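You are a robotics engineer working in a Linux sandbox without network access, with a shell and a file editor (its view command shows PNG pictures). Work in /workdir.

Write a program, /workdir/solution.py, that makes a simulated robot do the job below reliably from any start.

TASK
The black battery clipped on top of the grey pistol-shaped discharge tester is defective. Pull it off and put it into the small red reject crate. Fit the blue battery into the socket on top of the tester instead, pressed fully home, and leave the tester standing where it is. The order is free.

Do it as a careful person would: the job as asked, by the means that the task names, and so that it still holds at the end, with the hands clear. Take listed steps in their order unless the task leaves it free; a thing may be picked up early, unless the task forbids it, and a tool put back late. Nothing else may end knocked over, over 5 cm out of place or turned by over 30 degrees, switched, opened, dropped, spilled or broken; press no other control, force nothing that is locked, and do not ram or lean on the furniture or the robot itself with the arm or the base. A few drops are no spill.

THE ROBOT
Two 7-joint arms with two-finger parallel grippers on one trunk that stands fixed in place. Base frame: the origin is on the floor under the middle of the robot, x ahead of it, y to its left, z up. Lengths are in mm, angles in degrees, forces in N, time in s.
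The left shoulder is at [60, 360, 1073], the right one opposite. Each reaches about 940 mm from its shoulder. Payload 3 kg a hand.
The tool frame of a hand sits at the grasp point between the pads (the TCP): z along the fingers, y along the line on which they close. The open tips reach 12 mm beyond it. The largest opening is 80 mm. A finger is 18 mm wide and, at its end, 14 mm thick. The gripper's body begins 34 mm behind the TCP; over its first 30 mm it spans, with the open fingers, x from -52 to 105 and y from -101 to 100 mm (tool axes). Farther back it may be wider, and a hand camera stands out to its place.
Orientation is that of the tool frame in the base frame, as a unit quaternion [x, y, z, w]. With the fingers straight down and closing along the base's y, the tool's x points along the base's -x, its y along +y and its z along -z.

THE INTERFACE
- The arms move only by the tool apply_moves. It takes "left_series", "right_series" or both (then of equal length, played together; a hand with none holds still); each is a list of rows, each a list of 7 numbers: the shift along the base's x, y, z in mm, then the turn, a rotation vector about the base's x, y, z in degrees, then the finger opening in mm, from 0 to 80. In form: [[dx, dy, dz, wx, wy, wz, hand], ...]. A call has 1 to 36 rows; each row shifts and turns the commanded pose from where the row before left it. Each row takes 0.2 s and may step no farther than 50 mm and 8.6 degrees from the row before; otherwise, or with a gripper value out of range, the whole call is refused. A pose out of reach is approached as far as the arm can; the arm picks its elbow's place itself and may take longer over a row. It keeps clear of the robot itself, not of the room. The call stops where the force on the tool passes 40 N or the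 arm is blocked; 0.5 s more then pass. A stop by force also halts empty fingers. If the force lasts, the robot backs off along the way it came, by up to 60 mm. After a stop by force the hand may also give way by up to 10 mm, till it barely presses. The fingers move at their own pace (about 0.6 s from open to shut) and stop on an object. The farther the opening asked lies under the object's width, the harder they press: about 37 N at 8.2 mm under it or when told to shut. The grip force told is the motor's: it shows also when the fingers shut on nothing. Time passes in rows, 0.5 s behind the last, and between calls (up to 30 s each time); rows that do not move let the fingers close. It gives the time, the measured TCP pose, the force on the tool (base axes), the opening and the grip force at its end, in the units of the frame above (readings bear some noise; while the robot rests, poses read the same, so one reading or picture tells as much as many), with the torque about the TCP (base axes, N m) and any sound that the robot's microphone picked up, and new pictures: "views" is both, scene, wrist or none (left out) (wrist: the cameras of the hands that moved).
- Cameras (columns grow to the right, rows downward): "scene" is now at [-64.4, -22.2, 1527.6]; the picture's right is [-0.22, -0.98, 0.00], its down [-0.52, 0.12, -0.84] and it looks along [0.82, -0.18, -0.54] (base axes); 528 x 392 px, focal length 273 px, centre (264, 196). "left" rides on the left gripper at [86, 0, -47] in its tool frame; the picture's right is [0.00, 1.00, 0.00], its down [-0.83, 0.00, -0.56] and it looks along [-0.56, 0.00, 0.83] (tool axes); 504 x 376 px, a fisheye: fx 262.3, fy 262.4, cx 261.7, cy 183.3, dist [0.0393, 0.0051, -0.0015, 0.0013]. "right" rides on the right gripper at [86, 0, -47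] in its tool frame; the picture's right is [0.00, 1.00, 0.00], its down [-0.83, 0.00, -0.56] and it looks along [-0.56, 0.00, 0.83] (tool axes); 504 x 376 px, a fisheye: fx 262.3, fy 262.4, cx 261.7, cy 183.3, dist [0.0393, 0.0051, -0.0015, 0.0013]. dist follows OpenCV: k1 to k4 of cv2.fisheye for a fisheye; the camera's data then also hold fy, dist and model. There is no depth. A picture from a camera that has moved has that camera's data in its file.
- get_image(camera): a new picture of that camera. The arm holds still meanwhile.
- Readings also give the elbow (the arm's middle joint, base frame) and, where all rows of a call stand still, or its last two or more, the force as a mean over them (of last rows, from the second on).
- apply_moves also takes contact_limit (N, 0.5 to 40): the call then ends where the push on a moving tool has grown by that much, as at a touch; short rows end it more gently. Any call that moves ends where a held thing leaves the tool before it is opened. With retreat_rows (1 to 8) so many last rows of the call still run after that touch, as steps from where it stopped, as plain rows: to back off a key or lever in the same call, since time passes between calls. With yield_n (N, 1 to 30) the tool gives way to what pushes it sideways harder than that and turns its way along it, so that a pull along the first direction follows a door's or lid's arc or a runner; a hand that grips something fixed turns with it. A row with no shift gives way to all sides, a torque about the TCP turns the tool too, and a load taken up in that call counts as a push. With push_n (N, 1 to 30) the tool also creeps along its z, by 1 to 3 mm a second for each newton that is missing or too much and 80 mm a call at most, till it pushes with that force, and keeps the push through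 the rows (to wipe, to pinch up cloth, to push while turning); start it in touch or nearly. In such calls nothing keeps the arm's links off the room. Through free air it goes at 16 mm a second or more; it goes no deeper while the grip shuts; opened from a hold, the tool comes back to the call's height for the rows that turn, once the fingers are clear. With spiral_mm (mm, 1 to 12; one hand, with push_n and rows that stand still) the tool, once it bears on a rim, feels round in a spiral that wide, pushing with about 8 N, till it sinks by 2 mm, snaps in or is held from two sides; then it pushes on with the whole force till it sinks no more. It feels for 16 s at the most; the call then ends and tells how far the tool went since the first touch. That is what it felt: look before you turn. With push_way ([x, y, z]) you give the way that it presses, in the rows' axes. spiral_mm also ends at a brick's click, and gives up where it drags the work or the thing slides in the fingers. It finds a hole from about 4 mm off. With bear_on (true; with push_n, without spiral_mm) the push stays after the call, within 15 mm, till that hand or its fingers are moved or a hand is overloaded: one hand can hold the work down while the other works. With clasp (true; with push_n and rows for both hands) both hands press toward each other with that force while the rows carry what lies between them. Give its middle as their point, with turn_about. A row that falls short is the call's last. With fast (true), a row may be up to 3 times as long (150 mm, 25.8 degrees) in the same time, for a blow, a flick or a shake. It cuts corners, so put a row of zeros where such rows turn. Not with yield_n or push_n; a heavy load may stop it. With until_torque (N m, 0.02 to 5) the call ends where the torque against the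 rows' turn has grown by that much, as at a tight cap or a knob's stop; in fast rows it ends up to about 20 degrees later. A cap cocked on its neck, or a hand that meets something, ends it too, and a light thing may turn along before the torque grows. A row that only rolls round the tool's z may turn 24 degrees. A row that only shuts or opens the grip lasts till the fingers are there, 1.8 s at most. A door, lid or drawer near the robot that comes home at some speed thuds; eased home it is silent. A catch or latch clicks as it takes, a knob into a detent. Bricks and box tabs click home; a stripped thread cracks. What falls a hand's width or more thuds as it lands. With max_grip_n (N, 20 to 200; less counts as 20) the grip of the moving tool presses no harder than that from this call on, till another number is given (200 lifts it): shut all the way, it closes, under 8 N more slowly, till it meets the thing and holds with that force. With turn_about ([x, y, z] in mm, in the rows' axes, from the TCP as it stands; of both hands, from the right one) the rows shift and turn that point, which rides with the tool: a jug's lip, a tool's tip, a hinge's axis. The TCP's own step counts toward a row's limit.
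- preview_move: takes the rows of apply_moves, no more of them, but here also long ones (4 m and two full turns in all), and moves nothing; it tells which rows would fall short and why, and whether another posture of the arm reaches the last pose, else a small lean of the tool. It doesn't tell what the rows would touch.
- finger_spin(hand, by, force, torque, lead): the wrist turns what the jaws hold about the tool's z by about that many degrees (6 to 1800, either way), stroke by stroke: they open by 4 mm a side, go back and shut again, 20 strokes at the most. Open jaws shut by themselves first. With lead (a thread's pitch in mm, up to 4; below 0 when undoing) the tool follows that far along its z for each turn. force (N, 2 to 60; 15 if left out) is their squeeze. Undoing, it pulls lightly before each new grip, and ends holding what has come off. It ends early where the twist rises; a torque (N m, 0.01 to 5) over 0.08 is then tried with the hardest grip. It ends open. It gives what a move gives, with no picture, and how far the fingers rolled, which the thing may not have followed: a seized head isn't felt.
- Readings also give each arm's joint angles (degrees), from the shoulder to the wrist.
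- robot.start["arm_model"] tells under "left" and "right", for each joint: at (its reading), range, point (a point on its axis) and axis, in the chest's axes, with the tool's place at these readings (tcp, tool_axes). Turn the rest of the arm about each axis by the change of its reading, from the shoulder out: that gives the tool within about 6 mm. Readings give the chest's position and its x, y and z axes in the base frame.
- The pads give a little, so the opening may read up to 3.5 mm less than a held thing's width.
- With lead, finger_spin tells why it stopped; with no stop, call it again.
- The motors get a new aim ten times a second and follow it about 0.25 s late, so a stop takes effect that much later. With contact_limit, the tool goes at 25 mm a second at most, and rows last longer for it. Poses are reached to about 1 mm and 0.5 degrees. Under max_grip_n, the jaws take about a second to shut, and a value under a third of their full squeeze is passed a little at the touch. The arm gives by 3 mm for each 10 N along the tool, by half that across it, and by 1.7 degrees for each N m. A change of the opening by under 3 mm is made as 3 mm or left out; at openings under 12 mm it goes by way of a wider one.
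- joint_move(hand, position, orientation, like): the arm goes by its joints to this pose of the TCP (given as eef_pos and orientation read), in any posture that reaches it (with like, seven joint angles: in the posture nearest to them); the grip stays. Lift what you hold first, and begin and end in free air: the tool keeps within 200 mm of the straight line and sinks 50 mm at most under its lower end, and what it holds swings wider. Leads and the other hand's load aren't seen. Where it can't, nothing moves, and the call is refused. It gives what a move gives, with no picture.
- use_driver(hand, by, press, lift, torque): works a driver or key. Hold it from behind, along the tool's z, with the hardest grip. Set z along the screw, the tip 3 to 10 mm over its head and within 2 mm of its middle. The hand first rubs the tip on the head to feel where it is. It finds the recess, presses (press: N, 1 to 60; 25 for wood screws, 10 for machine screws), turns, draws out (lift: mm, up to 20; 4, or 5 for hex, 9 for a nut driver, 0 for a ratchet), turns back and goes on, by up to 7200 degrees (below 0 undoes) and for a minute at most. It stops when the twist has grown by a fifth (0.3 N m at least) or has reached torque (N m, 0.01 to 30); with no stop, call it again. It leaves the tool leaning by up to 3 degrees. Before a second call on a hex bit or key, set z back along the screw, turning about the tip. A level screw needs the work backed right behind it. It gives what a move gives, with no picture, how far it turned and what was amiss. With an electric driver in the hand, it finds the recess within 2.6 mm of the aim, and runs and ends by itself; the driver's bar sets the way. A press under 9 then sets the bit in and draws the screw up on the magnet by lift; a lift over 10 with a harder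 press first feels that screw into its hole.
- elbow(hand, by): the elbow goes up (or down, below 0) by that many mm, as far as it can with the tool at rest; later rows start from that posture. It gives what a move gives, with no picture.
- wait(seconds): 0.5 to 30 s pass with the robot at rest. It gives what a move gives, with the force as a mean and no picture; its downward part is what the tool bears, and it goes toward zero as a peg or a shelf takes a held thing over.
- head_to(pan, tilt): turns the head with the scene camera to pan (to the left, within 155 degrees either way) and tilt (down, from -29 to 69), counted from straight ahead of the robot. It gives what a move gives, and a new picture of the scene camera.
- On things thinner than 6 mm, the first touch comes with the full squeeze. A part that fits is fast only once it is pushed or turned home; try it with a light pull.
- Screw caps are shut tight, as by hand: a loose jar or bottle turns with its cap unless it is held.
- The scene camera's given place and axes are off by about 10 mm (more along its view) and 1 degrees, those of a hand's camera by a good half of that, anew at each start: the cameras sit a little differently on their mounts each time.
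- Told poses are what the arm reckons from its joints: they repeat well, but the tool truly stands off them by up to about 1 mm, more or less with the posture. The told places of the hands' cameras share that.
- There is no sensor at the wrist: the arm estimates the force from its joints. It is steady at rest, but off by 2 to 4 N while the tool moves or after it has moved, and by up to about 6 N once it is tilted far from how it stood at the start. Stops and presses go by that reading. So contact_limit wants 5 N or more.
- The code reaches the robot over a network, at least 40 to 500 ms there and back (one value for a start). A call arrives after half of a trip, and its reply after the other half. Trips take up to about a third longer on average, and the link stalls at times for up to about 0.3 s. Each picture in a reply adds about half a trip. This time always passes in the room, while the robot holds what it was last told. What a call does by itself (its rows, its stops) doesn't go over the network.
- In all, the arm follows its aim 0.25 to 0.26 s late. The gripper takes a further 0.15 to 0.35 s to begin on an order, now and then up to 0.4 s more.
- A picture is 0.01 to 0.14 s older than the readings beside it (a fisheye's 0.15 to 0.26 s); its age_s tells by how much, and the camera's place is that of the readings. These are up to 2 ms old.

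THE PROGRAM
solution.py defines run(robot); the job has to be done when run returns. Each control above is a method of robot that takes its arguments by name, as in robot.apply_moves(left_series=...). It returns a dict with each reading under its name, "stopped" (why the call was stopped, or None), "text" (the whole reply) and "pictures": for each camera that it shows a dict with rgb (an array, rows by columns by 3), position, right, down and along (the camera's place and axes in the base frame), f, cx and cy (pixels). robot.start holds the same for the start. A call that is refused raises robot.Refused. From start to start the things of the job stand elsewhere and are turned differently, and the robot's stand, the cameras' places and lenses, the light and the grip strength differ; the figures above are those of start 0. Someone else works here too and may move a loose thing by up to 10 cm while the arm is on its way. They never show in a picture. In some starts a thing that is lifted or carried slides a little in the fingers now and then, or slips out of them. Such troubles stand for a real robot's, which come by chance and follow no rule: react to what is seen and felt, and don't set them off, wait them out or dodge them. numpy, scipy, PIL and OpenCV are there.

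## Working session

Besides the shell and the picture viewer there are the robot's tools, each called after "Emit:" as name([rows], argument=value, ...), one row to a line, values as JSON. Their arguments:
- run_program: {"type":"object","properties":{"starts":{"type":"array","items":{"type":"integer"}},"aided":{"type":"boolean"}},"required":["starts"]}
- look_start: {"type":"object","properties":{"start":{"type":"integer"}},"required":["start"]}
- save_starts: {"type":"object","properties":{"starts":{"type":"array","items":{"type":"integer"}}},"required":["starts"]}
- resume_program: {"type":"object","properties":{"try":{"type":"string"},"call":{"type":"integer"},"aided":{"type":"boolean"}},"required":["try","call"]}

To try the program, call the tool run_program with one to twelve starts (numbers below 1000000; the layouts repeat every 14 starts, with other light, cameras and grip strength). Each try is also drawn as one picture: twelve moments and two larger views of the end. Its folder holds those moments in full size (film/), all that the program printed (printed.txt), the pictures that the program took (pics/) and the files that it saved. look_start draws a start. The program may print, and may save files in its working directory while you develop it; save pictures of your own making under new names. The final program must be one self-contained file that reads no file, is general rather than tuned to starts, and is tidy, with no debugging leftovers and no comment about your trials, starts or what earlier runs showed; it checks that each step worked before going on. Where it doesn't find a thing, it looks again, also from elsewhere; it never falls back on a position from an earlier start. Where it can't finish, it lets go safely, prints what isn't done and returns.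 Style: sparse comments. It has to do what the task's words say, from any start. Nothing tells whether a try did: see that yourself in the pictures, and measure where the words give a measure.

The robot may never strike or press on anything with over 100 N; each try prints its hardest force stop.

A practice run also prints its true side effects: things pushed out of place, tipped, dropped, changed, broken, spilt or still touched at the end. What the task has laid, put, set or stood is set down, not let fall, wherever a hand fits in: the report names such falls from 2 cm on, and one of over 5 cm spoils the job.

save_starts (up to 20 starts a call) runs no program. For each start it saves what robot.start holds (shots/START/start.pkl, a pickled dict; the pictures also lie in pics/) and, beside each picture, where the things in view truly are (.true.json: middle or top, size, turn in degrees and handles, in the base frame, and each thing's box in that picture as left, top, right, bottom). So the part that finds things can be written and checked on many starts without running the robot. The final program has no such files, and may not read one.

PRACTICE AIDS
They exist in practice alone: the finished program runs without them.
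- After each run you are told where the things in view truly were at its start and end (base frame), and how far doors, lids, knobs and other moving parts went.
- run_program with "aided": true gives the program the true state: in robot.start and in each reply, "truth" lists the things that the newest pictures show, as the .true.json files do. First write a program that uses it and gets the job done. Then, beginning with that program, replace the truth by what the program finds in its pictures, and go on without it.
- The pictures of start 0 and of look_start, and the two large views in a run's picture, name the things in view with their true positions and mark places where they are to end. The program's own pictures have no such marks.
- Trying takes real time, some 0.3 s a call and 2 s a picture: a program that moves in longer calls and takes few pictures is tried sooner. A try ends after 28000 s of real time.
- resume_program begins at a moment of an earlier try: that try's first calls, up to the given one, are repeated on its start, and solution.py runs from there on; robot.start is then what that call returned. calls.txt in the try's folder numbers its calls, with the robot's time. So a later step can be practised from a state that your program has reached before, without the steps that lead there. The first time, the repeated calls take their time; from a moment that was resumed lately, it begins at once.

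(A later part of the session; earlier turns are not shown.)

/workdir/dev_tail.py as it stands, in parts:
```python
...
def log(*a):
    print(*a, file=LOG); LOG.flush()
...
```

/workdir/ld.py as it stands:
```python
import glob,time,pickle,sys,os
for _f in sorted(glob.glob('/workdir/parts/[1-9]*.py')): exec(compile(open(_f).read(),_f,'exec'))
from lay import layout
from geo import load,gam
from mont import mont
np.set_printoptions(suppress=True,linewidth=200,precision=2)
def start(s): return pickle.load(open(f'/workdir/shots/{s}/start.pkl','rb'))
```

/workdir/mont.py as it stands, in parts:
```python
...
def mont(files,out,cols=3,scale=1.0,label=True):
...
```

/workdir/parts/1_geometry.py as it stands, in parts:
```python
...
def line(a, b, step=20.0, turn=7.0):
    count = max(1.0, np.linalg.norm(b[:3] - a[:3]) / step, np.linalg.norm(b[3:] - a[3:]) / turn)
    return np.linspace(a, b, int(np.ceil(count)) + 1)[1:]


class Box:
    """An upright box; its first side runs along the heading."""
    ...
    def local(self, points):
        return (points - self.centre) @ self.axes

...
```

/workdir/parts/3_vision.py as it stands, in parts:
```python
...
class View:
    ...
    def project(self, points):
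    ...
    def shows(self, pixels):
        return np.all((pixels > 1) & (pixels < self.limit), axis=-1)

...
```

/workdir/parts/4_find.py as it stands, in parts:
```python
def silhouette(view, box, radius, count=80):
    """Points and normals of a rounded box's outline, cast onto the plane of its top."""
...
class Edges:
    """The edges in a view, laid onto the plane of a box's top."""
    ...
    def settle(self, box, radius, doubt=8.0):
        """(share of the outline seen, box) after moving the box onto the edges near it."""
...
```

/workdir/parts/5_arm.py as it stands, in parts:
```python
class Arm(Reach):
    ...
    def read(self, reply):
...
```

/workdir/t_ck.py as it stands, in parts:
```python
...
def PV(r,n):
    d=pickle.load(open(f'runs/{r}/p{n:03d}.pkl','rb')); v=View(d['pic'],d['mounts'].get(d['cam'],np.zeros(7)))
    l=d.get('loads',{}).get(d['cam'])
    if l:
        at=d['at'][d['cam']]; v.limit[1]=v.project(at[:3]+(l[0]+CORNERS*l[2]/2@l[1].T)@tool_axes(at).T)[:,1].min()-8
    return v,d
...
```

```bash
cd /workdir && cat > t_ck5.py <<'E'
from t_ck import *
ims=[]
for f in sorted(glob.glob(f'runs/{sys.argv[1]}*/log.txt')):
    L=open(f).read().split('\n'); r=f.split('/')[1]
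    for i,l in enumerate(L):
        if 'check_' in l and 'False' in l and 'image' in L[i-1]:
            n=int(L[i-1].split('#')[1].split()[0]); v,d=PV(r,n); cr='crate' in l
            b=Box(*d['boxes']['crate' if cr else 'housing']); rad=4. if cr else 12.
            e=Edges(v,b.top,130,redness if cr else None); s,c=e.settle(b,rad,15. if cr else 6.)
            px=v.project(silhouette(v,c,rad)[0]); print(r,n,round(s,2),v.shows(px).mean(),b.local(c.centre),d['at'][d['cam']])
            im=cv2.resize(v.picture['rgb'][:230,:,::-1].copy(),None,fx=1.3,fy=1.3)
            for q in px: cv2.circle(im,(int(q[0]*1.3),int(q[1]*1.3)),2,(0,255,0),-1)
            cv2.line(im,(0,int(v.limit[1]*1.3)),(800,int(v.limit[1]*1.3)),(255,255,0),1); ims.append(im)
if ims: mont(ims,'tmp/m.png',2)
E
python3 t_ck5.py 022; for s in 108 112; do awk '/^fit/{f=1} f&&/let_go/{f=0} f' runs/022_start$s/log.txt | sed -n '/check_tester/,$p' | grep -v "park\|image" | sed -E 's/J \[[^]]*\] E \[[^]]*\]//; s/ +/ /g' | cut -c1-110; done
```

```text
022_start108 83 0.46 0.8625 [-2.8   1.17  0.  ] [ 818.4   -33.6  1121.8   -52.85   33.11    0.24]
022_start112 48 0.31 0.5625 [-6.64 -5.91  0.  ] [832.3  257.7  899.4   11.51  19.78  -0.14]
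022_start112 85 0.56 0.6875 [15.07  3.14  0.  ] [ 606.9  -186.5  1123.4    -4.56   25.32    0.08]
 check_tester False Box([ 840.3 -63.7 1007.5] 307.0) ERR [ 1. -1.6 0. ] 0.0 0.0s
 plan_path ([ 782. 13. 1228. -53. 33. 0.]) 0.5s
 #84 t161.8 l n5 [ 782.9 12.7 1226.8] F [ 4.2 -1.4 -1.9] g 49.8 
 #85 t162.8 l n1 [ 782.6 13.7 1227.7] F [ 3.4 -1.3 -0.6] g 49.8 
 see_tester Box([ 842.6 -65.7 1007.5] 306.5) ERR [ 4. -1. 0.] -0.5 0.6s
 plan_path ([ 835. -55. 1106. -53. 33. 0.]) 0.5s
 #87 t166.7 l n6 [ 834.5 -54.8 1105.9] F [ 2.9 -0.3 -2.3] g 49.8 
 #88 t168.4 l n4 [ 835.7 -55. 1085.9] F [ 4. -1.8 -2. ] g 49.8 contact_limit=10 
 #89 t169.4 l n1 [ 835.7 -55.1 1085.8] F [ 4. -1.8 -1.8] g 49.8 
 #90 t170.4 l n1 [ 835. -55.4 1086.2] F [ 4.2 -1.2 -1.8] g 49.8 
 #91 t174.1 l n19 [ 833.4 -54.1 1075.8] F [ 3.7 -1. 0.4] g 49.8 contact_limit=7 stopped in row 14 (left hand):
 #92 t176.1 l n6 [ 833.8 -54.3 1073.9] F [-0.1 1.9 29. ] g 50.0 push_n=30 
 #93 t178.2 l n6 [ 835. -54.9 1073.9] F [ 2.1 -0.7 3.4] g 50.0 push_n=3 
 #94 t179.4 l n2 [ 834.4 -55. 1076.5] F [ 2.8 -1. -1.5] g 50.0 
 #95 t180.6 l n1 [ 835.6 -57.1 1077.4] F [ 3.3 -1.4 -0.7] g 50.0 contact_limit=10 
 #96 t181.6 l n1 [ 835.5 -57.2 1076.9] F [ 3.5 -1.1 -1. ] g 50.0 
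 #97 t182.7 l n1 [ 836.6 -57.1 1078.1] F [ 3.9 -0.9 -1.4] g 50.0 
 #98 t185.3 l n12 [ 836.7 -57.1 1074.1] F [2.5 0.2 1.3] g 50.0 contact_limit=7 stopped in row 8 (left hand): t
 #99 t187.3 l n6 [ 835.3 -56.1 1074. ] F [ 2.7 -1.6 27.1] g 50.0 push_n=30 
 #100 t189.3 l n6 [ 836.5 -56.9 1074.2] F [2.5 0.7 2.4] g 50.0 push_n=3 
 #101 t190.7 l n2 [ 836.3 -57.2 1077.2] F [ 3. -0.8 -2. ] g 50.0 
 #102 t192.0 l n2 [ 833.3 -53.1 1076.2] F [ 3. -1.3 -1.9] g 50.0 contact_limit=10 
 #103 t193.0 l n1 [ 833.2 -53.5 1077.1] F [ 2.9 -0.5 -1.8] g 50.0 
 #104 t194.2 l n1 [ 832.9 -53.4 1077.7] F [ 3.4 -2.2 -1.9] g 49.8 
 #105 t196.8 l n13 [ 833.1 -53.3 1075.4] F [ 3.3 -1. 0.6] g 49.8 contact_limit=7 stopped in row 9 (left hand):
 #106 t198.9 l n6 [ 832.5 -52.8 1074.1] F [ 8.8 -6.7 25.1] g 50.0 push_n=30 heard: snap
 #107 t200.9 l n6 [ 832.9 -52.9 1074.1] F [1. 0.4 3. ] g 50.0 push_n=3 
 check_tester False Box([ 639.3 -188.3 1007.5] 355.6) ERR [-1.1 -3.4 0. ] 0.6 0.0s
 plan_path ([ 567. -183. 1239. -4. 25. 0.]) 0.7s
 #86 t153.6 l n5 [ 564.7 -184.1 1238.5] F [ 1.1 0.5 -3.2] g 49.8 
 #87 t154.6 l n1 [ 566.9 -182.6 1239.5] F [-0.9 0.7 -1. ] g 49.8 
 #88 t155.6 l n1 [ 566.9 -182.5 1239.9] F [-0.8 0.8 -0.9] g 49.8 
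 see_tester Box([ 644.7 -184.7 1007.5] 535.6) ERR [-4. -0.6 0. ] 0.6 0.7s
 plan_path ([ 633. -184. 1105. -4. 25. 0.]) 0.7s
 #90 t159.7 l n7 [ 633.2 -184. 1105.5] F [-1.2 3.4 -0.3] g 49.8 
 #91 t161.3 l n4 [ 633.7 -183.7 1085.6] F [ 1.6 0.4 -0.9] g 49.8 contact_limit=10 
 #92 t162.3 l n1 [ 633.7 -183.6 1085.2] F [ 1.1 0.1 -0.7] g 49.8 
 #93 t163.3 l n1 [ 632.7 -183.4 1084.1] F [1.2 0.3 0.5] g 49.8 
 #94 t167.0 l n19 [ 632.8 -184.1 1075. ] F [-0.3 1.3 2.2] g 49.8 contact_limit=7 stopped in row 14 (left hand)
 #95 t169.1 l n6 [ 632.8 -184.2 1074.9] F [ 1.4 2.4 27.4] g 49.8 push_n=30 
 #96 t171.1 l n6 [ 632.8 -184.4 1075. ] F [1. 1.6 2.6] g 49.8 push_n=3 
 #97 t172.2 l n2 [ 632.8 -184. 1077.2] F [ 0.2 0.2 -0.7] g 49.8 
 #98 t173.2 l n1 [ 630.3 -183.6 1077.8] F [ 0.8 0.4 -2.2] g 49.8 contact_limit=10 
 #99 t174.2 l n1 [ 630.4 -183.6 1078. ] F [ 0.6 0.6 -2.2] g 49.8 
 #100 t175.2 l n1 [ 630.4 -183.6 1078.6] F [ 1. 0. -2.4] g 49.8 
 #101 t176.6 l n14 [ 629.5 -184. 1077.3] F [ 1.1 0.8 -3. ] g 49.8 contact_limit=7 stopped in row 3 (left hand)
 #102 t178.6 l n6 [ 629. -183.9 1074.8] F [-2.9 3.5 26.8] g 49.8 push_n=30 heard: snap
 #103 t180.6 l n6 [ 629.3 -183.9 1075.1] F [-2.6 0. 3.1] g 49.8 push_n=3 
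```

View /workdir/tmp/m.png

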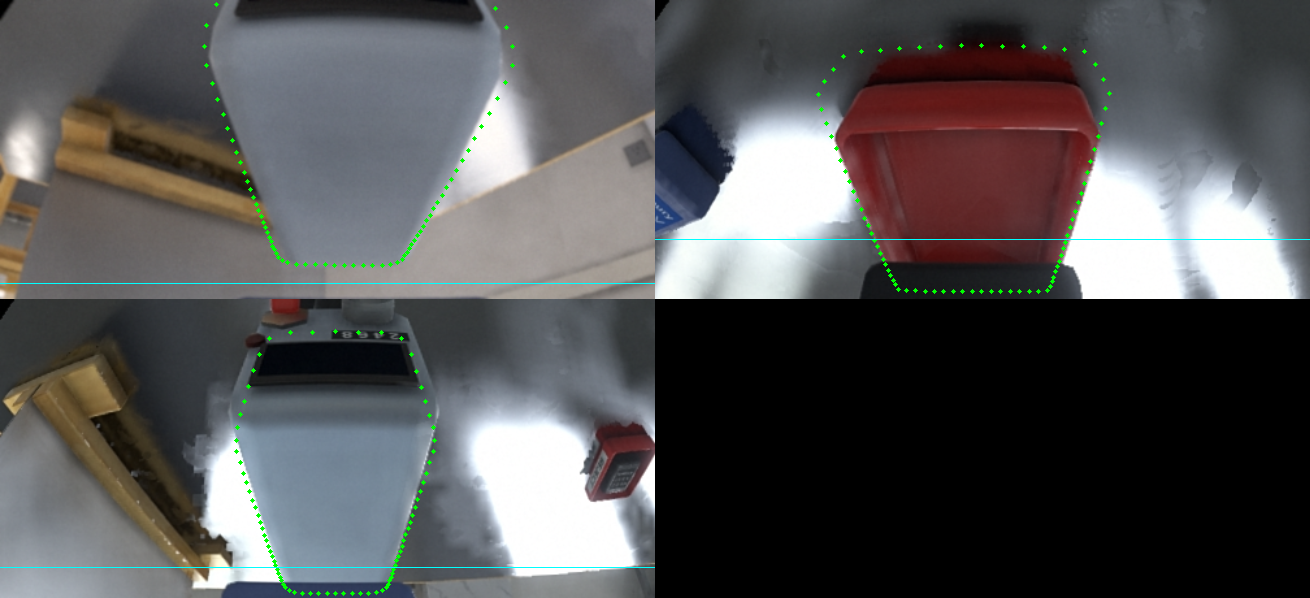

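```bash
cd /workdir && ls && wc -l parts/*.py && cat parts/7_look.py
```

```text
__pycache__
base_x.py
dev_tail.py
e1.py
ev.sh
geo.py
last.py
lay.py
ld.py
mk.sh
mkart.py
mktpl.py
mont.py
parts
pics
runs
shots
sm.py
solution.py
start0
sub.py
t_104.py
t_13.py
t_13b.py
t_ck.py
t_ck2.py
t_ck3.py
t_ck4.py
t_ck5.py
t_cr.py
t_ev.py
t_lab.py
t_m.py
t_ov.py
t_plan.py
t_reach.py
t_reach2.py
t_s1.py
t_s2.py
t_tu.py
tmp
vis0.py
x1.py
x2.py
x3.py
  173 parts/1_geometry.py
   45 parts/2_print.py
  176 parts/3_vision.py
  144 parts/4_find.py
  133 parts/5_arm.py
  299 parts/6_plan.py
  171 parts/7_look.py
  293 parts/8_job.py
 1434 total


class Scout(Cell):
    """Moves the hands about and keeps the picture of the bench up to date."""
    LOOKOUTS = ((470, 200, 1300), (620, 150, 1300), (560, 330, 1380))

    def __init__(self, robot):
        self.robot, self.sounds = robot, []
        super().__init__([Arm(robot, name, self.sounds) for name in ("left", "right")])
        self.overview = Overview([View(picture) for picture in robot.start["pictures"].values()])
        self.searches = [self.find_bench, self.find_tester, self.find_crate]

    def clip_shut(self):
        heard = " ".join(self.sounds)
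        return heard.rfind("snap") >= heard.rfind("pop")

    def clipped(self, battery):
        return self.clip_shut() and battery.box.centre[2] > HOUSING_TOP

    def travel(self, arm, pose):
        for other in self.arms:
            if other is not arm:
                self.park(other)
        arm.go_by(self.plan_path(arm, pose))

    def park(self, arm):
        if np.abs(arm.aim - arm.home).max() > 5:
            arm.go_by(self.plan_path(arm, arm.home))

    def glance(self, point):
        """Look at a point from above with the hand that is best placed."""
        options = [(cost + np.linalg.norm(pose - arm.aim) / 12 - 15 * arm.mount.any(), arm, pose) for arm in self.arms
                   for cost, pose in self.view_poses(arm, point, make_pose(point, arm.aim[3]))]
        if not options:
            return None
        _, arm, pose = min(options, key=first)
        self.travel(arm, pose)
        return arm.look()

    def overviews(self):
        """Wide views of the bench: the last ones, new ones, then from other places."""
        if self.overview:
            yield self.overview
        for lookout in (None, *self.LOOKOUTS):
            views = []
            for arm in self.arms:
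                if lookout:
                    self.travel(arm, make_pose(np.multiply(lookout, [1, arm.side, 1]), 0.0))
                views.append(arm.look())
            self.overview = Overview(views + [View(self.robot.get_image(camera="scene")["pictures"]["scene"])])
            yield self.overview

    def find_bench(self):
        for overview in self.overviews():
            self.edge = overview.edge()
            if self.edge:
                self.fixtures, self.lead = overview.stand(self.edge), overview.lead()
                return
        raise Setback("the bench is not to be seen")

    def find_tester(self):
        for overview in self.overviews():
            for x, y, _ in overview.testers():
                guess = Box([x, y, HOUSING_TOP - HOUSING[2] / 2], 0, HOUSING)
                view = self.glance(guess.top + BATTERY[2] * UP)
                if view and self.see_tester(view, guess):
                    return
        raise Setback("the tester is not to be seen")

    def find_crate(self):
        for overview in self.overviews():
            for point in overview.spots(redness, BENCH + CRATE[2] / 2, 30)[:2]:
                view = self.glance(point + 70 * UP)
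                if view and self.see_crate(view, Box(point, 0, CRATE)):
                    return
        raise Setback("the red crate is not to be seen")

    def hiding_places(self, battery):
        if battery.lost_at is not None:
            if battery.lost_at[2] > HOUSING_TOP and self.housing.distance(battery.lost_at, 2) < 70:
                yield self.housing.top
            yield np.array([*battery.lost_at[:2], BENCH])
        for overview in self.overviews():
            spots = overview.spots(blueness if battery.blue else darkness, BENCH + 15, 12, not battery.blue)
            blinds = [] if battery.blue else tester_parts(self.housing)[-1:] + self.fixtures
            yield from [spot - 15 * UP for spot in spots
                        if spot[0] > self.edge and all(box.distance(spot, 2) > 15 for box in blinds)][:2]
            yield from (self.housing.top, np.array([*self.crate.centre[:2], BENCH]))

    def find_battery(self, battery):
        for ground in self.hiding_places(battery):
            view = self.glance(ground + 60 * UP)
            if view and self.see_battery(view, battery, ground):
                return
        raise Setback(f"the {battery.name} battery is not to be seen")

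    def see_tester(self, view, guess):
        if self.clip_shut():
            battery = self.new if self.old.done else self.old
            box = battery.box = read_label(view, guess.top + BATTERY[2] * UP, battery.blue)[0]
        else:
            box = next((box for share, box in Edges(view, guess.top, 220).search(guess, 12.0) if share > 0.55), None)
            box = box and max((box, box.moved(0, 0, 180)),
                              key=lambda way: darkness(top_face(view, tester_parts(way)[1])).mean())
        if box:
            self.housing = Box([*box.centre[:2], guess.centre[2]], box.heading, HOUSING)
        return bool(box)

    def check_tester(self, view):
        """Follow a nudge of the tester; its long sides tell more than its rounded ends."""
        box = Edges(view, self.housing.top, 130).check(self.housing, 12.0, 6.0)
        if box:
            along, aside, _ = self.housing.local(box.centre)
            self.housing = Box(self.housing.world([along * (abs(along) > 5), aside, 0]), box.heading, HOUSING)
        return bool(box)

    def check_crate(self, view):
        box = Edges(view, self.crate.top, 130, redness).check(self.crate, 4.0, 15.0)
        self.crate = box or self.crate
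        return bool(box)

    def see_crate(self, view, guess):
        found = [box for share, box in Edges(view, guess.top, 200, redness).search(guess, 4.0) if share > 0.55]
        if found:
            self.crate = found[0]
        return bool(found)

    def see_battery(self, view, battery, ground):
        """Place a battery that lies near a point of the bench or of the tester's top."""
        if self.support(Box(ground + UP, 0, BATTERY)) is self.crate:
            ground = np.array([*ground[:2], CRATE_FLOOR])
        box, pixels = read_label(view, ground + BATTERY[2] * UP, battery.blue)
        box = box or battery_by_outline(view, ground, battery.blue)
        battery.box, battery.view, battery.pixels, battery.level = box, view, pixels, True
        if not box:
            return False
        battery.label_up = pixels is not None or box.size[2] == BATTERY[2] and top_face(view, box)[:, 0].std() > 11
        if pixels is not None:
            free, lean = label_in_space(view, box, pixels)
            if lean > 7 or abs(free.centre[2] - box.centre[2]) > 8 + view.depth_doubt:
                battery.box, battery.level = free, False
            elif self.clipped(battery):
                self.housing = Box([*box.centre[:2], self.housing.centre[2]],
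                                   self.housing.heading + wrap(box.heading - self.housing.heading, 180), HOUSING)
        return True

    def see_again(self, view, battery):
        x, y, z = battery.lost_at = battery.box.centre
        if not self.see_battery(view, battery, np.array([x, y, HOUSING_TOP if z > HOUSING_TOP else BENCH])):
            raise Setback(f"the {battery.name} battery is not where it should be")

    def examine(self, arm, battery, like):
        self.travel(arm, self.plan_view(arm, battery.box.top, like))
        self.see_again(arm.look(), battery)

    def calibrate(self, arm, battery, like):
        """Learn how the hand's camera sits by seeing a label from three sides."""
        sightings = []
        for pose in self.plan_orbit(arm, battery.box.top, like):
            self.travel(arm, pose)
            view = arm.look()
            box, pixels = read_label(view, battery.box.top, battery.blue)
            if box:
                sightings.append((view.picture, pixels))
        self.see_again(view, battery)
        if len(sightings) > 1:
            error = mount_error(battery.box, sightings)
            if error is None:
                raise Setback(f"the {battery.name} battery moved while it was measured")
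            arm.mount = error
            self.see_again(View(view.picture, error), battery)
```

```bash
cd /workdir && cat parts/8_job.py
```

```text
class Job(Scout):
    """The steps of the swap; each is chosen from what was last seen, felt and heard."""
    PECKS = sorted(itertools.product((0, 2.5, -2.5, 5, -5), (0, 2.5, -2.5)),
                   key=lambda offset: np.hypot(offset[0], 1.5 * offset[1]))

    def __init__(self, robot):
        super().__init__(robot)
        self.confirmed, self.setbacks = False, []

    def close_on(self, arm, battery):
        arm.grip(0)
        if abs(arm.gap - battery.box.size[1]) > 6:
            raise Setback(f"the fingers missed the {battery.name} battery")

    def pry(self, arm, battery):
        """Lever the battery out of its clip over one fingertip, so that the tester stays put."""
        if not arm.touch_down(20):
            raise Setback("the fingers missed the tester")
        self.close_on(arm, battery)
        level = arm.aim
        for roll in range(1, 11):
            if not self.clip_shut():
                break
            arm.follow(np.linspace(arm.aim, level + [0, 0, 0, 0, 0, roll], 3)[1:])
        arm.go(shifted(level, UP))
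        arm.grip(BATTERY[1] + 8)
        if self.clip_shut():
            raise Setback("the black battery did not come out of its clip")

    def pick(self, arm, battery, grasp, stopover, tip=0.0):
        clipped, before = self.clipped(battery), battery.box
        self.travel(arm, hover(grasp, 55))
        if grasp[4] <= 25:
            self.see_again(arm.look(), battery)
            shift, turn = battery.box.centre - before.centre, wrap(battery.box.heading - before.heading, 180)
            if np.linalg.norm(shift) > 6 or abs(turn) > 5:
                raise Setback(f"the {battery.name} battery has been moved")
            grasp = grasp + [*shift, turn, 0, 0]
        arm.grip(battery.box.size[1] + (10 if clipped else 18))
        if arm.feel_to(grasp):
            raise Setback(f"the fingers met something beside the {battery.name} battery")
        arm.arrive(grasp, tolerance=0.8)
        if clipped:
            self.pry(arm, battery)
            arm.arrive(grasp, 5.0)
        unladen = arm.lift
        self.close_on(arm, battery)
        held = arm.at
        arm.go(shifted(arm.aim, 7 * UP), 3.0)
        if arm.lift < unladen - 9:
            arm.go(held, 3.0)
            raise Setback(f"the {battery.name} battery is caught on something")
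        arm.load, battery.box = Load(battery, held, stopover, tip), None

    def topple(self, arm, battery, start, end):
        self.travel(arm, hover(start))
        arm.grip(0)
        if arm.feel_to(start):
            raise Setback(f"the fingers met something beside the {battery.name} battery")
        arm.feel_to(end)
        battery.lose(battery.box.centre + (end - start)[:3] / 2)
        battery.fall_toward = None
        self.withdraw(arm)

    def slide(self, arm, battery, touch, end):
        """Draw a battery nearer with the fingertips on its top."""
        self.travel(arm, hover(touch, 25))
        arm.grip(10)
        if not (arm.feel_to(hover(touch, 0)) or arm.touch_down(22)):
            raise Setback(f"the fingers missed the {battery.name} battery")
        arm.go(arm.aim + end - touch, 6.0, push_n=8, push_way=[0, 0, -1])
        arm.press(3)
        battery.box = battery.box.moved(*(end - touch)[:2])
        self.withdraw(arm)

    @staticmethod
    def withdraw(arm):
        arm.arrive(hover(arm.at), 10.0)
        arm.grip(80)

    def let_go(self, arm, place):
        """Open, draw back and look at how the battery lies."""
        battery, pose = arm.load.battery, arm.aim
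        arm.load, battery.box = None, place
        arm.grip(place.size[1] + 16)
        self.withdraw(arm)
        self.examine(arm, battery, pose)

    def carry(self, arm, pose):
        if self.room(arm, arm.aim[None], load=arm.load)[1][0] < 12 or arm.aim[2] < BENCH + 45:
            arm.arrive(hover(arm.aim, 20), 8.0)
        self.travel(arm, pose)

    def set_aside(self, arm, place):
        pose = self.plan_release(arm, place)
        self.carry(arm, hover(pose, 35))
        if arm.feel_to(shifted(pose, 12 * UP)) and arm.at[2] > pose[2] + 20:
            self.searches = [self.find_crate]
            raise Setback("something is in the way on the bench")
        arm.touch_down(24)
        if place.size[2] > arm.load.size[2]:
            arm.load.battery.fall_toward = tool_axes(pose) @ arm.load.axes[:, 2]
        self.let_go(arm, place)

    def approach(self, arm, rise, check):
        """Bring the load over its goal and check that place from there, else from higher up."""
        battery, size = arm.load.battery, arm.load.size
        pose = self.plan_release(arm, self.goal(battery, size))
        self.carry(arm, shifted(hover(pose), rise * UP))
        if arm.load.setbacks or not check(arm.look()):
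            self.travel(arm, self.plan_view(arm, self.goal(battery, size).centre, pose))
            view = arm.look()
            if not (self.see_tester(view, self.housing) if battery.blue else self.see_crate(view, self.crate)):
                self.searches = [self.find_tester if battery.blue else self.find_crate]
                raise Setback(f"the place for the {battery.name} battery is not where it was")
        pose = self.plan_release(arm, self.goal(battery, size))
        self.travel(arm, shifted(pose, (rise + 30) * UP))
        return pose

    def reject(self, arm):
        pose = self.approach(arm, 22, self.check_crate)
        place = self.goal(self.old, arm.load.size)
        for aside in (0, 2, -2, 4.5, -4.5, 7, -7):
            arm.arrive(shifted(pose, place.axes @ [0, aside, 34]), 8.0, 0.8)
            arm.touch_down(42)
            if arm.at[2] < pose[2] + 10:
                break
        if arm.at[2] > pose[2] + 19:
            arm.go(hover(pose), 8.0)
            raise Setback("the black battery does not go into the crate")
        # The crate is hardly wider than the fingers, which open fully only above its rim.
        for _ in range(3):
            down = shifted(arm.at, 0.7 * UP)
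            depth = self.crate.top[2] - down[2] + tip_height(pose[4])
            if depth > 2:
                arm.go(down)
                arm.loosen()
            arm.go(shifted(down, max(depth + 2, 0) * UP), 3.0)
            arm.grip(place.size[1] + 16)
            if arm.gap > place.size[1] + 12:
                break
            arm.feel_to(down, 2.0)
            arm.grip(0)
        self.let_go(arm, place)

    def fit(self, arm):
        pose, pecks = self.plan_release(arm, self.seat()), self.PECKS
        if np.abs(pose - arm.aim).max() > 25:
            pose, pecks = self.approach(arm, 0, self.check_tester), self.PECKS[:3]
        height = 10
        for along, aside in pecks:
            above = shifted(pose, self.housing.axes @ [along, aside, height])
            if not arm.feel_to(above):
                arm.arrive(above, tolerance=0.7)
                if not arm.touch_down(height + 12):
                    raise Setback("the battery did not meet the tester")
            arm.press(30)
            arm.press(3)
            if self.clip_shut():
                break
            height = arm.at[2] + 4 - pose[2]
            arm.arrive(shifted(arm.at, 4 * UP), 3.0)
        self.let_go(arm, self.seat())

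    def plan_action(self, battery, margin, favoured):
        """(action, arm, first pose, more arguments) for what the battery needs next."""
        for arms in (favoured, self.arms):
            if battery.blue and battery.box.size[2] > BATTERY[2]:
                action, plan = self.topple, self.plan_topple(battery, arms)
            elif battery.blue and not battery.label_up:
                action, plan = self.pick, self.plan_upend(battery, arms)
            else:
                action, plan = self.pick, self.plan_leg(battery, battery.box, margin, arms)
            if plan:
                return action, *plan
        plan = self.plan_slide(battery)
        if not plan:
            battery.lose(battery.box.centre)
            raise Setback(f"the {battery.name} battery is out of reach")
        return self.slide, *plan

    def fetch(self, battery):
        legible = battery.label_up and battery.level
        _, arm, pose, *_ = self.plan_action(battery, 5.0, [arm for arm in self.arms if legible or arm.mount.any()])
        if legible and not arm.mount.any():
            self.calibrate(arm, battery, pose)
        else:
            self.examine(arm, battery, pose)
        if self.support(battery.box) is self.housing and not self.clip_shut():
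            self.check_tester(battery.view)
        action, chosen, *plan = self.plan_action(battery, 2.0, [arm])
        if chosen is arm:
            action(arm, battery, *plan)

    def deliver(self, arm):
        if arm.load.stopover:
            self.set_aside(arm, arm.load.stopover)
        elif arm.load.battery.blue:
            self.fit(arm)
        else:
            self.reject(arm)

    def in_place(self, battery):
        if battery.blue:
            return self.clipped(battery) and battery.level
        if self.crate.distance(battery.box.centre) < 100:
            self.see_crate(battery.view, self.crate)
        return battery.level and self.crate.distance(battery.box.world(CORNERS * battery.box.size / 2), 2).max() < 2

    def confirm(self):
        """With the hands clear, see that both batteries are still there; one in doubt gets a close look."""
        for arm in self.arms:
            self.park(arm)
        self.overview, self.confirmed = None, True
        views = next(self.overviews()).views
        for battery, colour in ((self.old, darkness), (self.new, blueness)):
            if not any(np.mean(colour(top_face(view, battery.box)) > 0) > 0.25 for view in views):
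                battery.lose(battery.box.centre)

    def step(self):
        battery = self.new if self.old.done else self.old
        holder = next((arm for arm in self.arms if arm.load), None)
        if holder:
            self.deliver(holder)
        elif self.searches:
            self.searches[0]()
            self.searches.pop(0)
        elif not self.old.box:
            self.find_battery(self.old)
        elif not self.new.box:
            self.find_battery(self.new)
        elif battery.done:
            self.confirm()
        else:
            battery.done = self.in_place(battery)
            if not battery.done:
                self.fetch(battery)

    def recover(self):
        self.overview = None
        for arm in self.arms:
            if arm.load:
                arm.load.setbacks += 1
                if arm.load.setbacks > 1 or arm.load.stopover:
                    arm.load.stopover = self.plan_stopover(arm)
            elif arm.opening < 80:
                arm.grip(min(80, max(arm.gap + 8, arm.opening)))
                if self.room(arm, arm.aim[None])[1][0] < 25 or arm.aim[2] < BENCH + 100:
                    arm.feel_to(hover(arm.aim) * [1, 1, 1, 1, 1, 0])
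                arm.grip(80)
            if self.repeats and not arm.load:
                self.park(arm)

    def put_down(self, arm):
        place = self.plan_stopover(arm)
        if place:
            self.attempt(self.set_aside, arm, place)
        if arm.load:
            arm.load = None
            arm.feel_to(shifted(arm.aim, (BENCH - arm.aim[2]) * UP))

    def attempt(self, action, *arguments):
        try:
            action(*arguments)
        except (Setback, self.robot.Refused) as setback:
            print(f"Setback: {setback}.")
            self.repeats = self.setbacks.count(str(setback))
            self.setbacks.append(str(setback))
            return False
        return True

    def work(self):
        for _ in range(80):
            if self.confirmed and self.old.done and self.new.done or len(self.setbacks) > 15:
                break
            if not self.attempt(self.step):
                self.attempt(self.recover)
        for arm in self.arms:
            if arm.load:
                self.attempt(self.put_down, arm)
        self.attempt(self.recover)
        for arm in self.arms:
            self.attempt(self.park, arm)
        if not self.old.done:
            print("Not done: the black battery is not in the reject crate.")
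        if not self.new.done:
            print("Not done: the blue battery is not pressed home on the tester.")


def run(robot):
    Job(robot).work()
```

```bash
cd /workdir && cat parts/1_geometry.py parts/4_find.py
```

```text
"""Swap the discharge tester's black battery for the blue one.

Lengths are mm, angles degrees. A hand pose is [x, y, z, heading, tilt, roll]: the fingers
point down, lean toward the heading by the tilt and close across it.
"""
import contextlib
import itertools

import cv2
import numpy as np
from scipy.optimize import least_squares
from scipy.spatial.transform import Rotation

BENCH = 800.0
HOUSING_TOP = BENCH + 250.0
CRATE_FLOOR = BENCH + 4.0
BATTERY = np.array([80.0, 50.0, 26.0])
HOUSING = np.array([150.0, 75.0, 85.0])
CRATE = np.array([130.0, 90.0, 30.0])
GRIP_DEPTH = 16.0
CAMERA = np.array([86.0, 0.0, -47.0])
UP = np.array([0.0, 0.0, 1.0])
CORNERS = np.array(list(itertools.product((-1.0, 1.0), repeat=3)))


class Setback(Exception):
    """A step did not work; the job goes on from a fresh look."""


def first(pair):
    return pair[0]


def wrap(angle, period=360.0):
    return (angle + period / 2) % period - period / 2


def unit(v):
    return v / (np.linalg.norm(v, axis=-1, keepdims=True) + 1e-9)


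def across(v, axis):
    return v - np.sum(v * axis, axis=-1, keepdims=True) * axis


def yaw_axes(heading):
    c, s = np.cos(np.radians(heading)), np.sin(np.radians(heading))
    return np.array([[c, -s, 0.0], [s, c, 0.0], [0.0, 0.0, 1.0]])


def tool_axes(pose):
    angles = np.stack([pose[..., 3], pose[..., 5], 180 - pose[..., 4]], axis=-1)
    return Rotation.from_euler("ZXY", angles, degrees=True).as_matrix()


def make_pose(point, heading, tilt=0.0):
    return np.array([*point, heading, tilt, 0.0])


def shifted(pose, shift):
    return pose + np.r_[shift, 0.0, 0.0, 0.0]


def hover(pose, back=45.0):
    return shifted(pose, 8 * UP - back * tool_axes(pose)[:, 2])


def tip_height(tilt):
    """How far the lowest corner of the fingertips lies under the TCP."""
    return 12 * np.cos(np.radians(tilt)) + 9 * abs(np.sin(np.radians(tilt)))


def line(a, b, step=20.0, turn=7.0):
    count = max(1.0, np.linalg.norm(b[:3] - a[:3]) / step, np.linalg.norm(b[3:] - a[3:]) / turn)
    return np.linspace(a, b, int(np.ceil(count)) + 1)[1:]


class Box:
    """An upright box; its first side runs along the heading."""

    def __init__(self, centre, heading, size):
        self.centre = np.array(centre, float)
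        self.heading = float(heading)
        self.size = np.array(size, float)
        self.axes = yaw_axes(heading)
        self.top = self.centre + UP * self.size[2] / 2

    def local(self, points):
        return (points - self.centre) @ self.axes

    def world(self, points):
        return self.centre + np.asarray(points, float) @ self.axes.T

    def moved(self, dx, dy, turn=0.0):
        return Box(self.centre + [dx, dy, 0.0], self.heading + turn, self.size)

    def raised(self, rise):
        return Box(self.centre + rise * UP, self.heading, self.size)

    def distance(self, points, dims=3):
        out = (np.abs(self.local(points)) - self.size / 2)[..., :dims]
        return np.linalg.norm(np.maximum(out, 0), axis=-1) + np.minimum(out.max(axis=-1), 0)


def tester_parts(housing):
    """Housing, nose, probe, knobs, handle with trigger, and foot."""
    parts = [((95, 0, 0), (42, 46, 46)), ((142, 0, 0), (54, 10, 10)),
             ((-87, 0, -22), (26, 66, 26)), ((-16, 0, -110), (66, 36, 136)),
             ((-5, 0, -192.5), (134, 90, 30))]
    return [housing] + [Box(housing.world(at), housing.heading, size) for at, size in parts]


def hand_spheres():
    """Spheres (x, y, z, radius) in tool axes that cover the hand without its fingers."""
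    palm = itertools.product((-16, 16), np.linspace(-93, 93, 9), (-42, -70, -100), [8])
    block = itertools.product([-44], (-36, -12, 12, 36), (-42, -65), [8])
    rest = [(*CAMERA, 19), (58, 0, -66, 14), (0, 0, -135, 62), (0, 0, -185, 62), (0, 0, -245, 62)]
    return np.array([*palm, *block, *rest], float)


def finger_spheres(opening):
    return np.array([(0, side * (opening / 2 + out), z, radius) for side in (-1, 1)
                     for out, z, radius in ((7, 3, 9), (8, -10, 10), (15, -25, 11))], float)


class Reach:
    """Elbow-up kinematics of one arm."""
    UPPER, FORE, ELBOW_OFFSET, WRIST_OFFSET, TOOL = 326.6, 392.8, 82.5, 88.0, 207.0
    TWIST = (-108.0, 198.0)
    HAND = hand_spheres()

    def __init__(self, shoulder):
        self.shoulder = np.array(shoulder, float)
        self.side = np.sign(self.shoulder[1])

    def bearing(self, points):
        d = points[..., :2] - self.shoulder[:2]
        return np.degrees(np.arctan2(d[..., 1], d[..., 0]))

    def pose(self, point, heading, tilt=0.0):
        """The pose with its heading counted the way the last joint can turn."""
        middle = self.bearing(point) - self.side * np.mean(self.TWIST)
        return make_pose(point, middle + wrap(heading - middle), tilt)

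    def solve(self, poses):
        """Spare reach (negative past a joint's range) and spheres that cover hand, forearm and elbow."""
        axes = tool_axes(poses)
        along = axes[:, :, 2]
        flange = poses[:, :3] - self.TOOL * along
        knuckle = self.shoulder + 300 * UP
        for _ in range(4):
            offset = unit(across(knuckle - flange, along))
            wrist = flange + self.WRIST_OFFSET * offset
            span = np.linalg.norm(wrist - self.shoulder, axis=1, keepdims=True)
            ahead = (wrist - self.shoulder) / span
            above = unit(across(UP, ahead))
            run = (span ** 2 + self.UPPER ** 2 - self.FORE ** 2) / (2 * span)
            elbow = self.shoulder + run * ahead + np.sqrt(np.maximum(self.UPPER ** 2 - run ** 2, 0)) * above
            knuckle = elbow + self.ELBOW_OFFSET * above
        rough = -self.side * (poses[:, 3] - self.bearing(poses))
        in_tool = np.einsum("ni,nij->nj", offset, axes)
        twist = rough + wrap(-self.side * np.degrees(np.arctan2(in_tool[:, 1], in_tool[:, 0])) - rough)
        bent = np.linalg.norm(across(knuckle - flange, along), axis=1) > 60
        usable = (twist > self.TWIST[0]) & (twist < self.TWIST[1]) & bent & (span[:, 0] > 330)
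        spare = np.where(usable, self.UPPER + self.FORE - span[:, 0], -100.0)
        fork = 72 * np.cross(along, offset)
        back = unit(knuckle - wrist)
        centres = [wrist + d * back for d in (0, 70, 140, 210, 280)]
        centres += [wrist + d * back + s * fork for d in (0, 70, 140) for s in (-1, 1)]
        radii = np.r_[self.HAND[:, 3], [68] * 5, [52] * 6, 85]
        hand = poses[:, None, :3] + np.einsum("nij,kj->nki", axes, self.HAND[:, :3])
        return spare, np.concatenate([hand, np.stack(centres + [elbow], axis=1)], axis=1), radii



def silhouette(view, box, radius, count=80):
    """Points and normals of a rounded box's outline, cast onto the plane of its top."""
    corners = CORNERS * (box.size / 2 - radius)
    ball = unit(np.array(list(itertools.product(range(-2, 3), repeat=3)), float))
    rays = box.world((corners[:, None] + radius * ball).reshape(-1, 3)) - view.position
    flat = view.position + rays * (box.top[2] - view.position[2]) / rays[:, 2:]
    ring = flat[cv2.convexHull(np.float32(flat[:, :2]), returnPoints=False)[:, 0]]
    sides = np.roll(ring, -1, axis=0) - ring
    run = np.r_[0, np.cumsum(np.linalg.norm(sides, axis=1))]
    at = (np.arange(count) + 0.5) * run[-1] / count
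    side = np.searchsorted(run, at) - 1
    return ring[side] + unit(sides[side]) * (at - run[side])[:, None], np.cross(unit(sides[side]), UP)


class Edges:
    """The edges in a view, laid onto the plane of a box's top."""

    def __init__(self, view, top, reach, feature=None):
        self.view, self.patch = view, Patch(view, top, np.eye(3), (reach, reach), 1.0)
        image = feature(self.patch.rgb) if feature else np.log(self.patch.rgb + 25)
        gx, gy = (np.atleast_3d(g) * self.patch.seen[..., None] for g in np.gradient(blur(image, 1.0), axis=(0, 1)))
        self.power = np.mean(gx * gx + gy * gy, axis=-1)
        self.grain = np.stack([np.mean(gx * gx - gy * gy, axis=-1), np.mean(2 * gx * gy, axis=-1)], axis=-1)
        self.sure = self.grain / (self.power[..., None] + 0.02 ** 2)

    @staticmethod
    def doubled(normals):
        return np.column_stack([normals[:, 0] ** 2 - normals[:, 1] ** 2, 2 * normals[:, 0] * normals[:, 1]])

    def profiles(self, field, points, normals, steps):
        cells = self.patch.cell(points[:, None] + steps[:, None] * normals[:, None])
        values = cv2.remap(field, np.float32(cells[..., ::-1]), None, cv2.INTER_LINEAR)
        return np.sum(values * self.doubled(normals)[:, None], axis=-1)

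    def settle(self, box, radius, doubt=8.0):
        """(share of the outline seen, box) after moving the box onto the edges near it."""
        swell, most = 0.0, 100 * self.view.depth_doubt / np.linalg.norm(box.top - self.view.position)
        for slack in (doubt, 7.0, 4.0, 2.5, 2.5):
            points, normals = silhouette(self.view, box, radius)
            spokes = (points - box.top) * (1 + swell / 100)
            steps = np.arange(-slack, slack + 0.1, 0.25)
            nearest = np.argmax(self.profiles(self.grain, box.top + spokes, normals, steps), axis=1)
            weight = self.profiles(self.sure, box.top + spokes, normals, steps)[np.arange(len(points)), nearest].clip(0)
            slopes = np.column_stack([normals[:, :2], np.radians(np.cross(spokes, normals)[:, 2]),
                                      np.sum(spokes * normals, axis=1) / 100])
            limits = np.outer((-1, 1), (30, 30, 30, most)) - [0, 0, 0, swell]
            change = least_squares(lambda move: np.r_[weight * (slopes @ move - steps[nearest]), move / 20],
                                   limits.mean(axis=0), bounds=limits, loss="soft_l1", f_scale=0.4).x
            box, swell = box.moved(*change[:3]), swell + change[3]
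        return np.mean(weight * (np.abs(slopes @ change - steps[nearest]) < 1.8)) - abs(swell) / 100, box

    def check(self, box, radius, doubt):
        """The box, refined, if the part of its outline that is in sight is where it should be."""
        share, found = self.settle(box, radius, doubt)
        in_sight = np.mean(self.view.shows(self.view.project(silhouette(self.view, found, radius)[0])))
        near = np.linalg.norm(found.centre - box.centre) < 1.5 * doubt
        return found if near and share > 0.57 * max(in_sight, 0.3) else None

    def search(self, box, radius, count=3):
        """Likely (share, box) for a box of this size anywhere in reach, best first."""
        turns = np.arange(-90, 90, 5.0)
        scores = []
        for turn in turns:
            points, normals = silhouette(self.view, box.moved(0, 0, turn), radius, 300)
            cells = np.round((points - box.top)[:, :2]).astype(int)
            half = np.abs(cells).max() + 6
            kernel = np.zeros((2 * half + 1, 2 * half + 1, 2), np.float32)
            kernel[cells[:, 0] + half, cells[:, 1] + half] = self.doubled(normals) / len(cells)
            scores.append(blur(sum(cv2.filter2D(self.sure[..., k], -1, kernel[..., k], borderType=cv2.BORDER_CONSTANT)
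                                   for k in range(2)), 1.5))
        which = np.argmax(scores, axis=0)
        guesses = [box.moved(*(self.patch.point(cell) - box.top)[:2], turns[which[cell]])
                   for _, cell in peaks(np.max(scores, axis=0), 0.1, count, 12)]
        return sorted((self.settle(guess, radius) for guess in guesses), key=first, reverse=True)


def top_face(view, box):
    patch = Patch(view, box.top, box.axes, box.size[:2] / 2 - 6, 2.0)
    return patch.rgb[patch.seen] if patch.seen.any() else np.full((1, 3), 100.0)


def battery_by_outline(view, ground, blue):
    """A battery that lies near a point, flat or on its side or end."""
    found = []
    for size in (BATTERY, BATTERY[[0, 2, 1]], BATTERY[[2, 1, 0]]):
        guess = Box(ground + UP * size[2] / 2, 0, size)
        for share, box in Edges(view, guess.top, 150).search(guess, 4.0):
            face = top_face(view, box)
            coloured = blueness(face).mean() > 0.5 if blue else np.median(face.max(axis=1)) < 75
            if share > 0.62 and coloured:
                found.append((share - size[2] / 400, box))
    return max(found, key=first, default=(0, None))[1]


class Overview:
    """What several wide views agree on."""
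    PITCH = 5.0

    def __init__(self, views):
        self.views = views

    def layer(self, feature, height, spread):
        """A patch over the whole bench, and each view's feature there (masked where unseen)."""
        patches = [Patch(view, [740, 0, height], np.eye(3), (380, 720), self.PITCH) for view in self.views]
        values = [blur(feature(patch.rgb), spread / self.PITCH) for patch in patches]
        return patches[0], np.ma.array(values, mask=[~patch.seen for patch in patches])

    def edge(self):
        patch, wood = self.layer(yellowness, BENCH, 4)
        rows = wood.filled(0).mean(axis=(0, 2))
        return patch.point((np.argmax(rows), 0))[0] if rows.max() > 0.12 else None

    def stand(self, edge):
        """The wooden stand and the tall plate in it."""
        patch, wood = self.layer(yellowness, BENCH + 20, 8)
        solid = np.ma.median(wood, axis=0).filled(0) > 0.7
        solid[:int(patch.cell(np.array([edge + 40, 0, 0]))[0])] = False
        _, labels, stats, _ = cv2.connectedComponentsWithStats(np.uint8(solid))
        big = [k for k in range(1, len(stats)) if stats[k, cv2.CC_STAT_AREA] * self.PITCH ** 2 > 2500]
        if not big:
            return []
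        points = patch.point(np.argwhere(np.isin(labels, big)))
        inner = points[np.argmin(np.abs(points[:, 1])), 1]
        x, y = points[:, 0].min() + 260, inner + 85 * np.sign(inner)
        return [Box([x, y, BENCH + 25], 0, (530, 180, 50)), Box([x, y, BENCH + 275], 0, (510, 30, 550))]

    def lead(self):
        patch, yellow = self.layer(yellowness, BENCH, 8)
        return patch.point(np.argwhere(np.ma.median(yellow, axis=0).filled(0) > 0.08))[::3]

    def testers(self):
        """Places where a dark foot, handle and battery line up."""
        layers = [self.layer(darkness, BENCH + height, spread)
                  for height, spread in ((20, 20), (25, 12), (70, 8), (120, 8), (263, 12))]
        score = np.mean([values.mean(axis=0).filled(0) for _, values in layers], axis=0)
        return [layers[-1][0].point(cell) for _, cell in peaks(score, 0.25, 3, 25)]

    def spots(self, feature, height, spread, agreed=False):
        """Places where any view, or most views, show the feature."""
        patch, values = self.layer(feature, height, spread)
        score = np.ma.median(values, axis=0) if agreed else (values.max(axis=0) + values.mean(axis=0)) / 2
        return [patch.point(cell) for _, cell in peaks(score.filled(0), 0.3, 12, int(spread))]
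```

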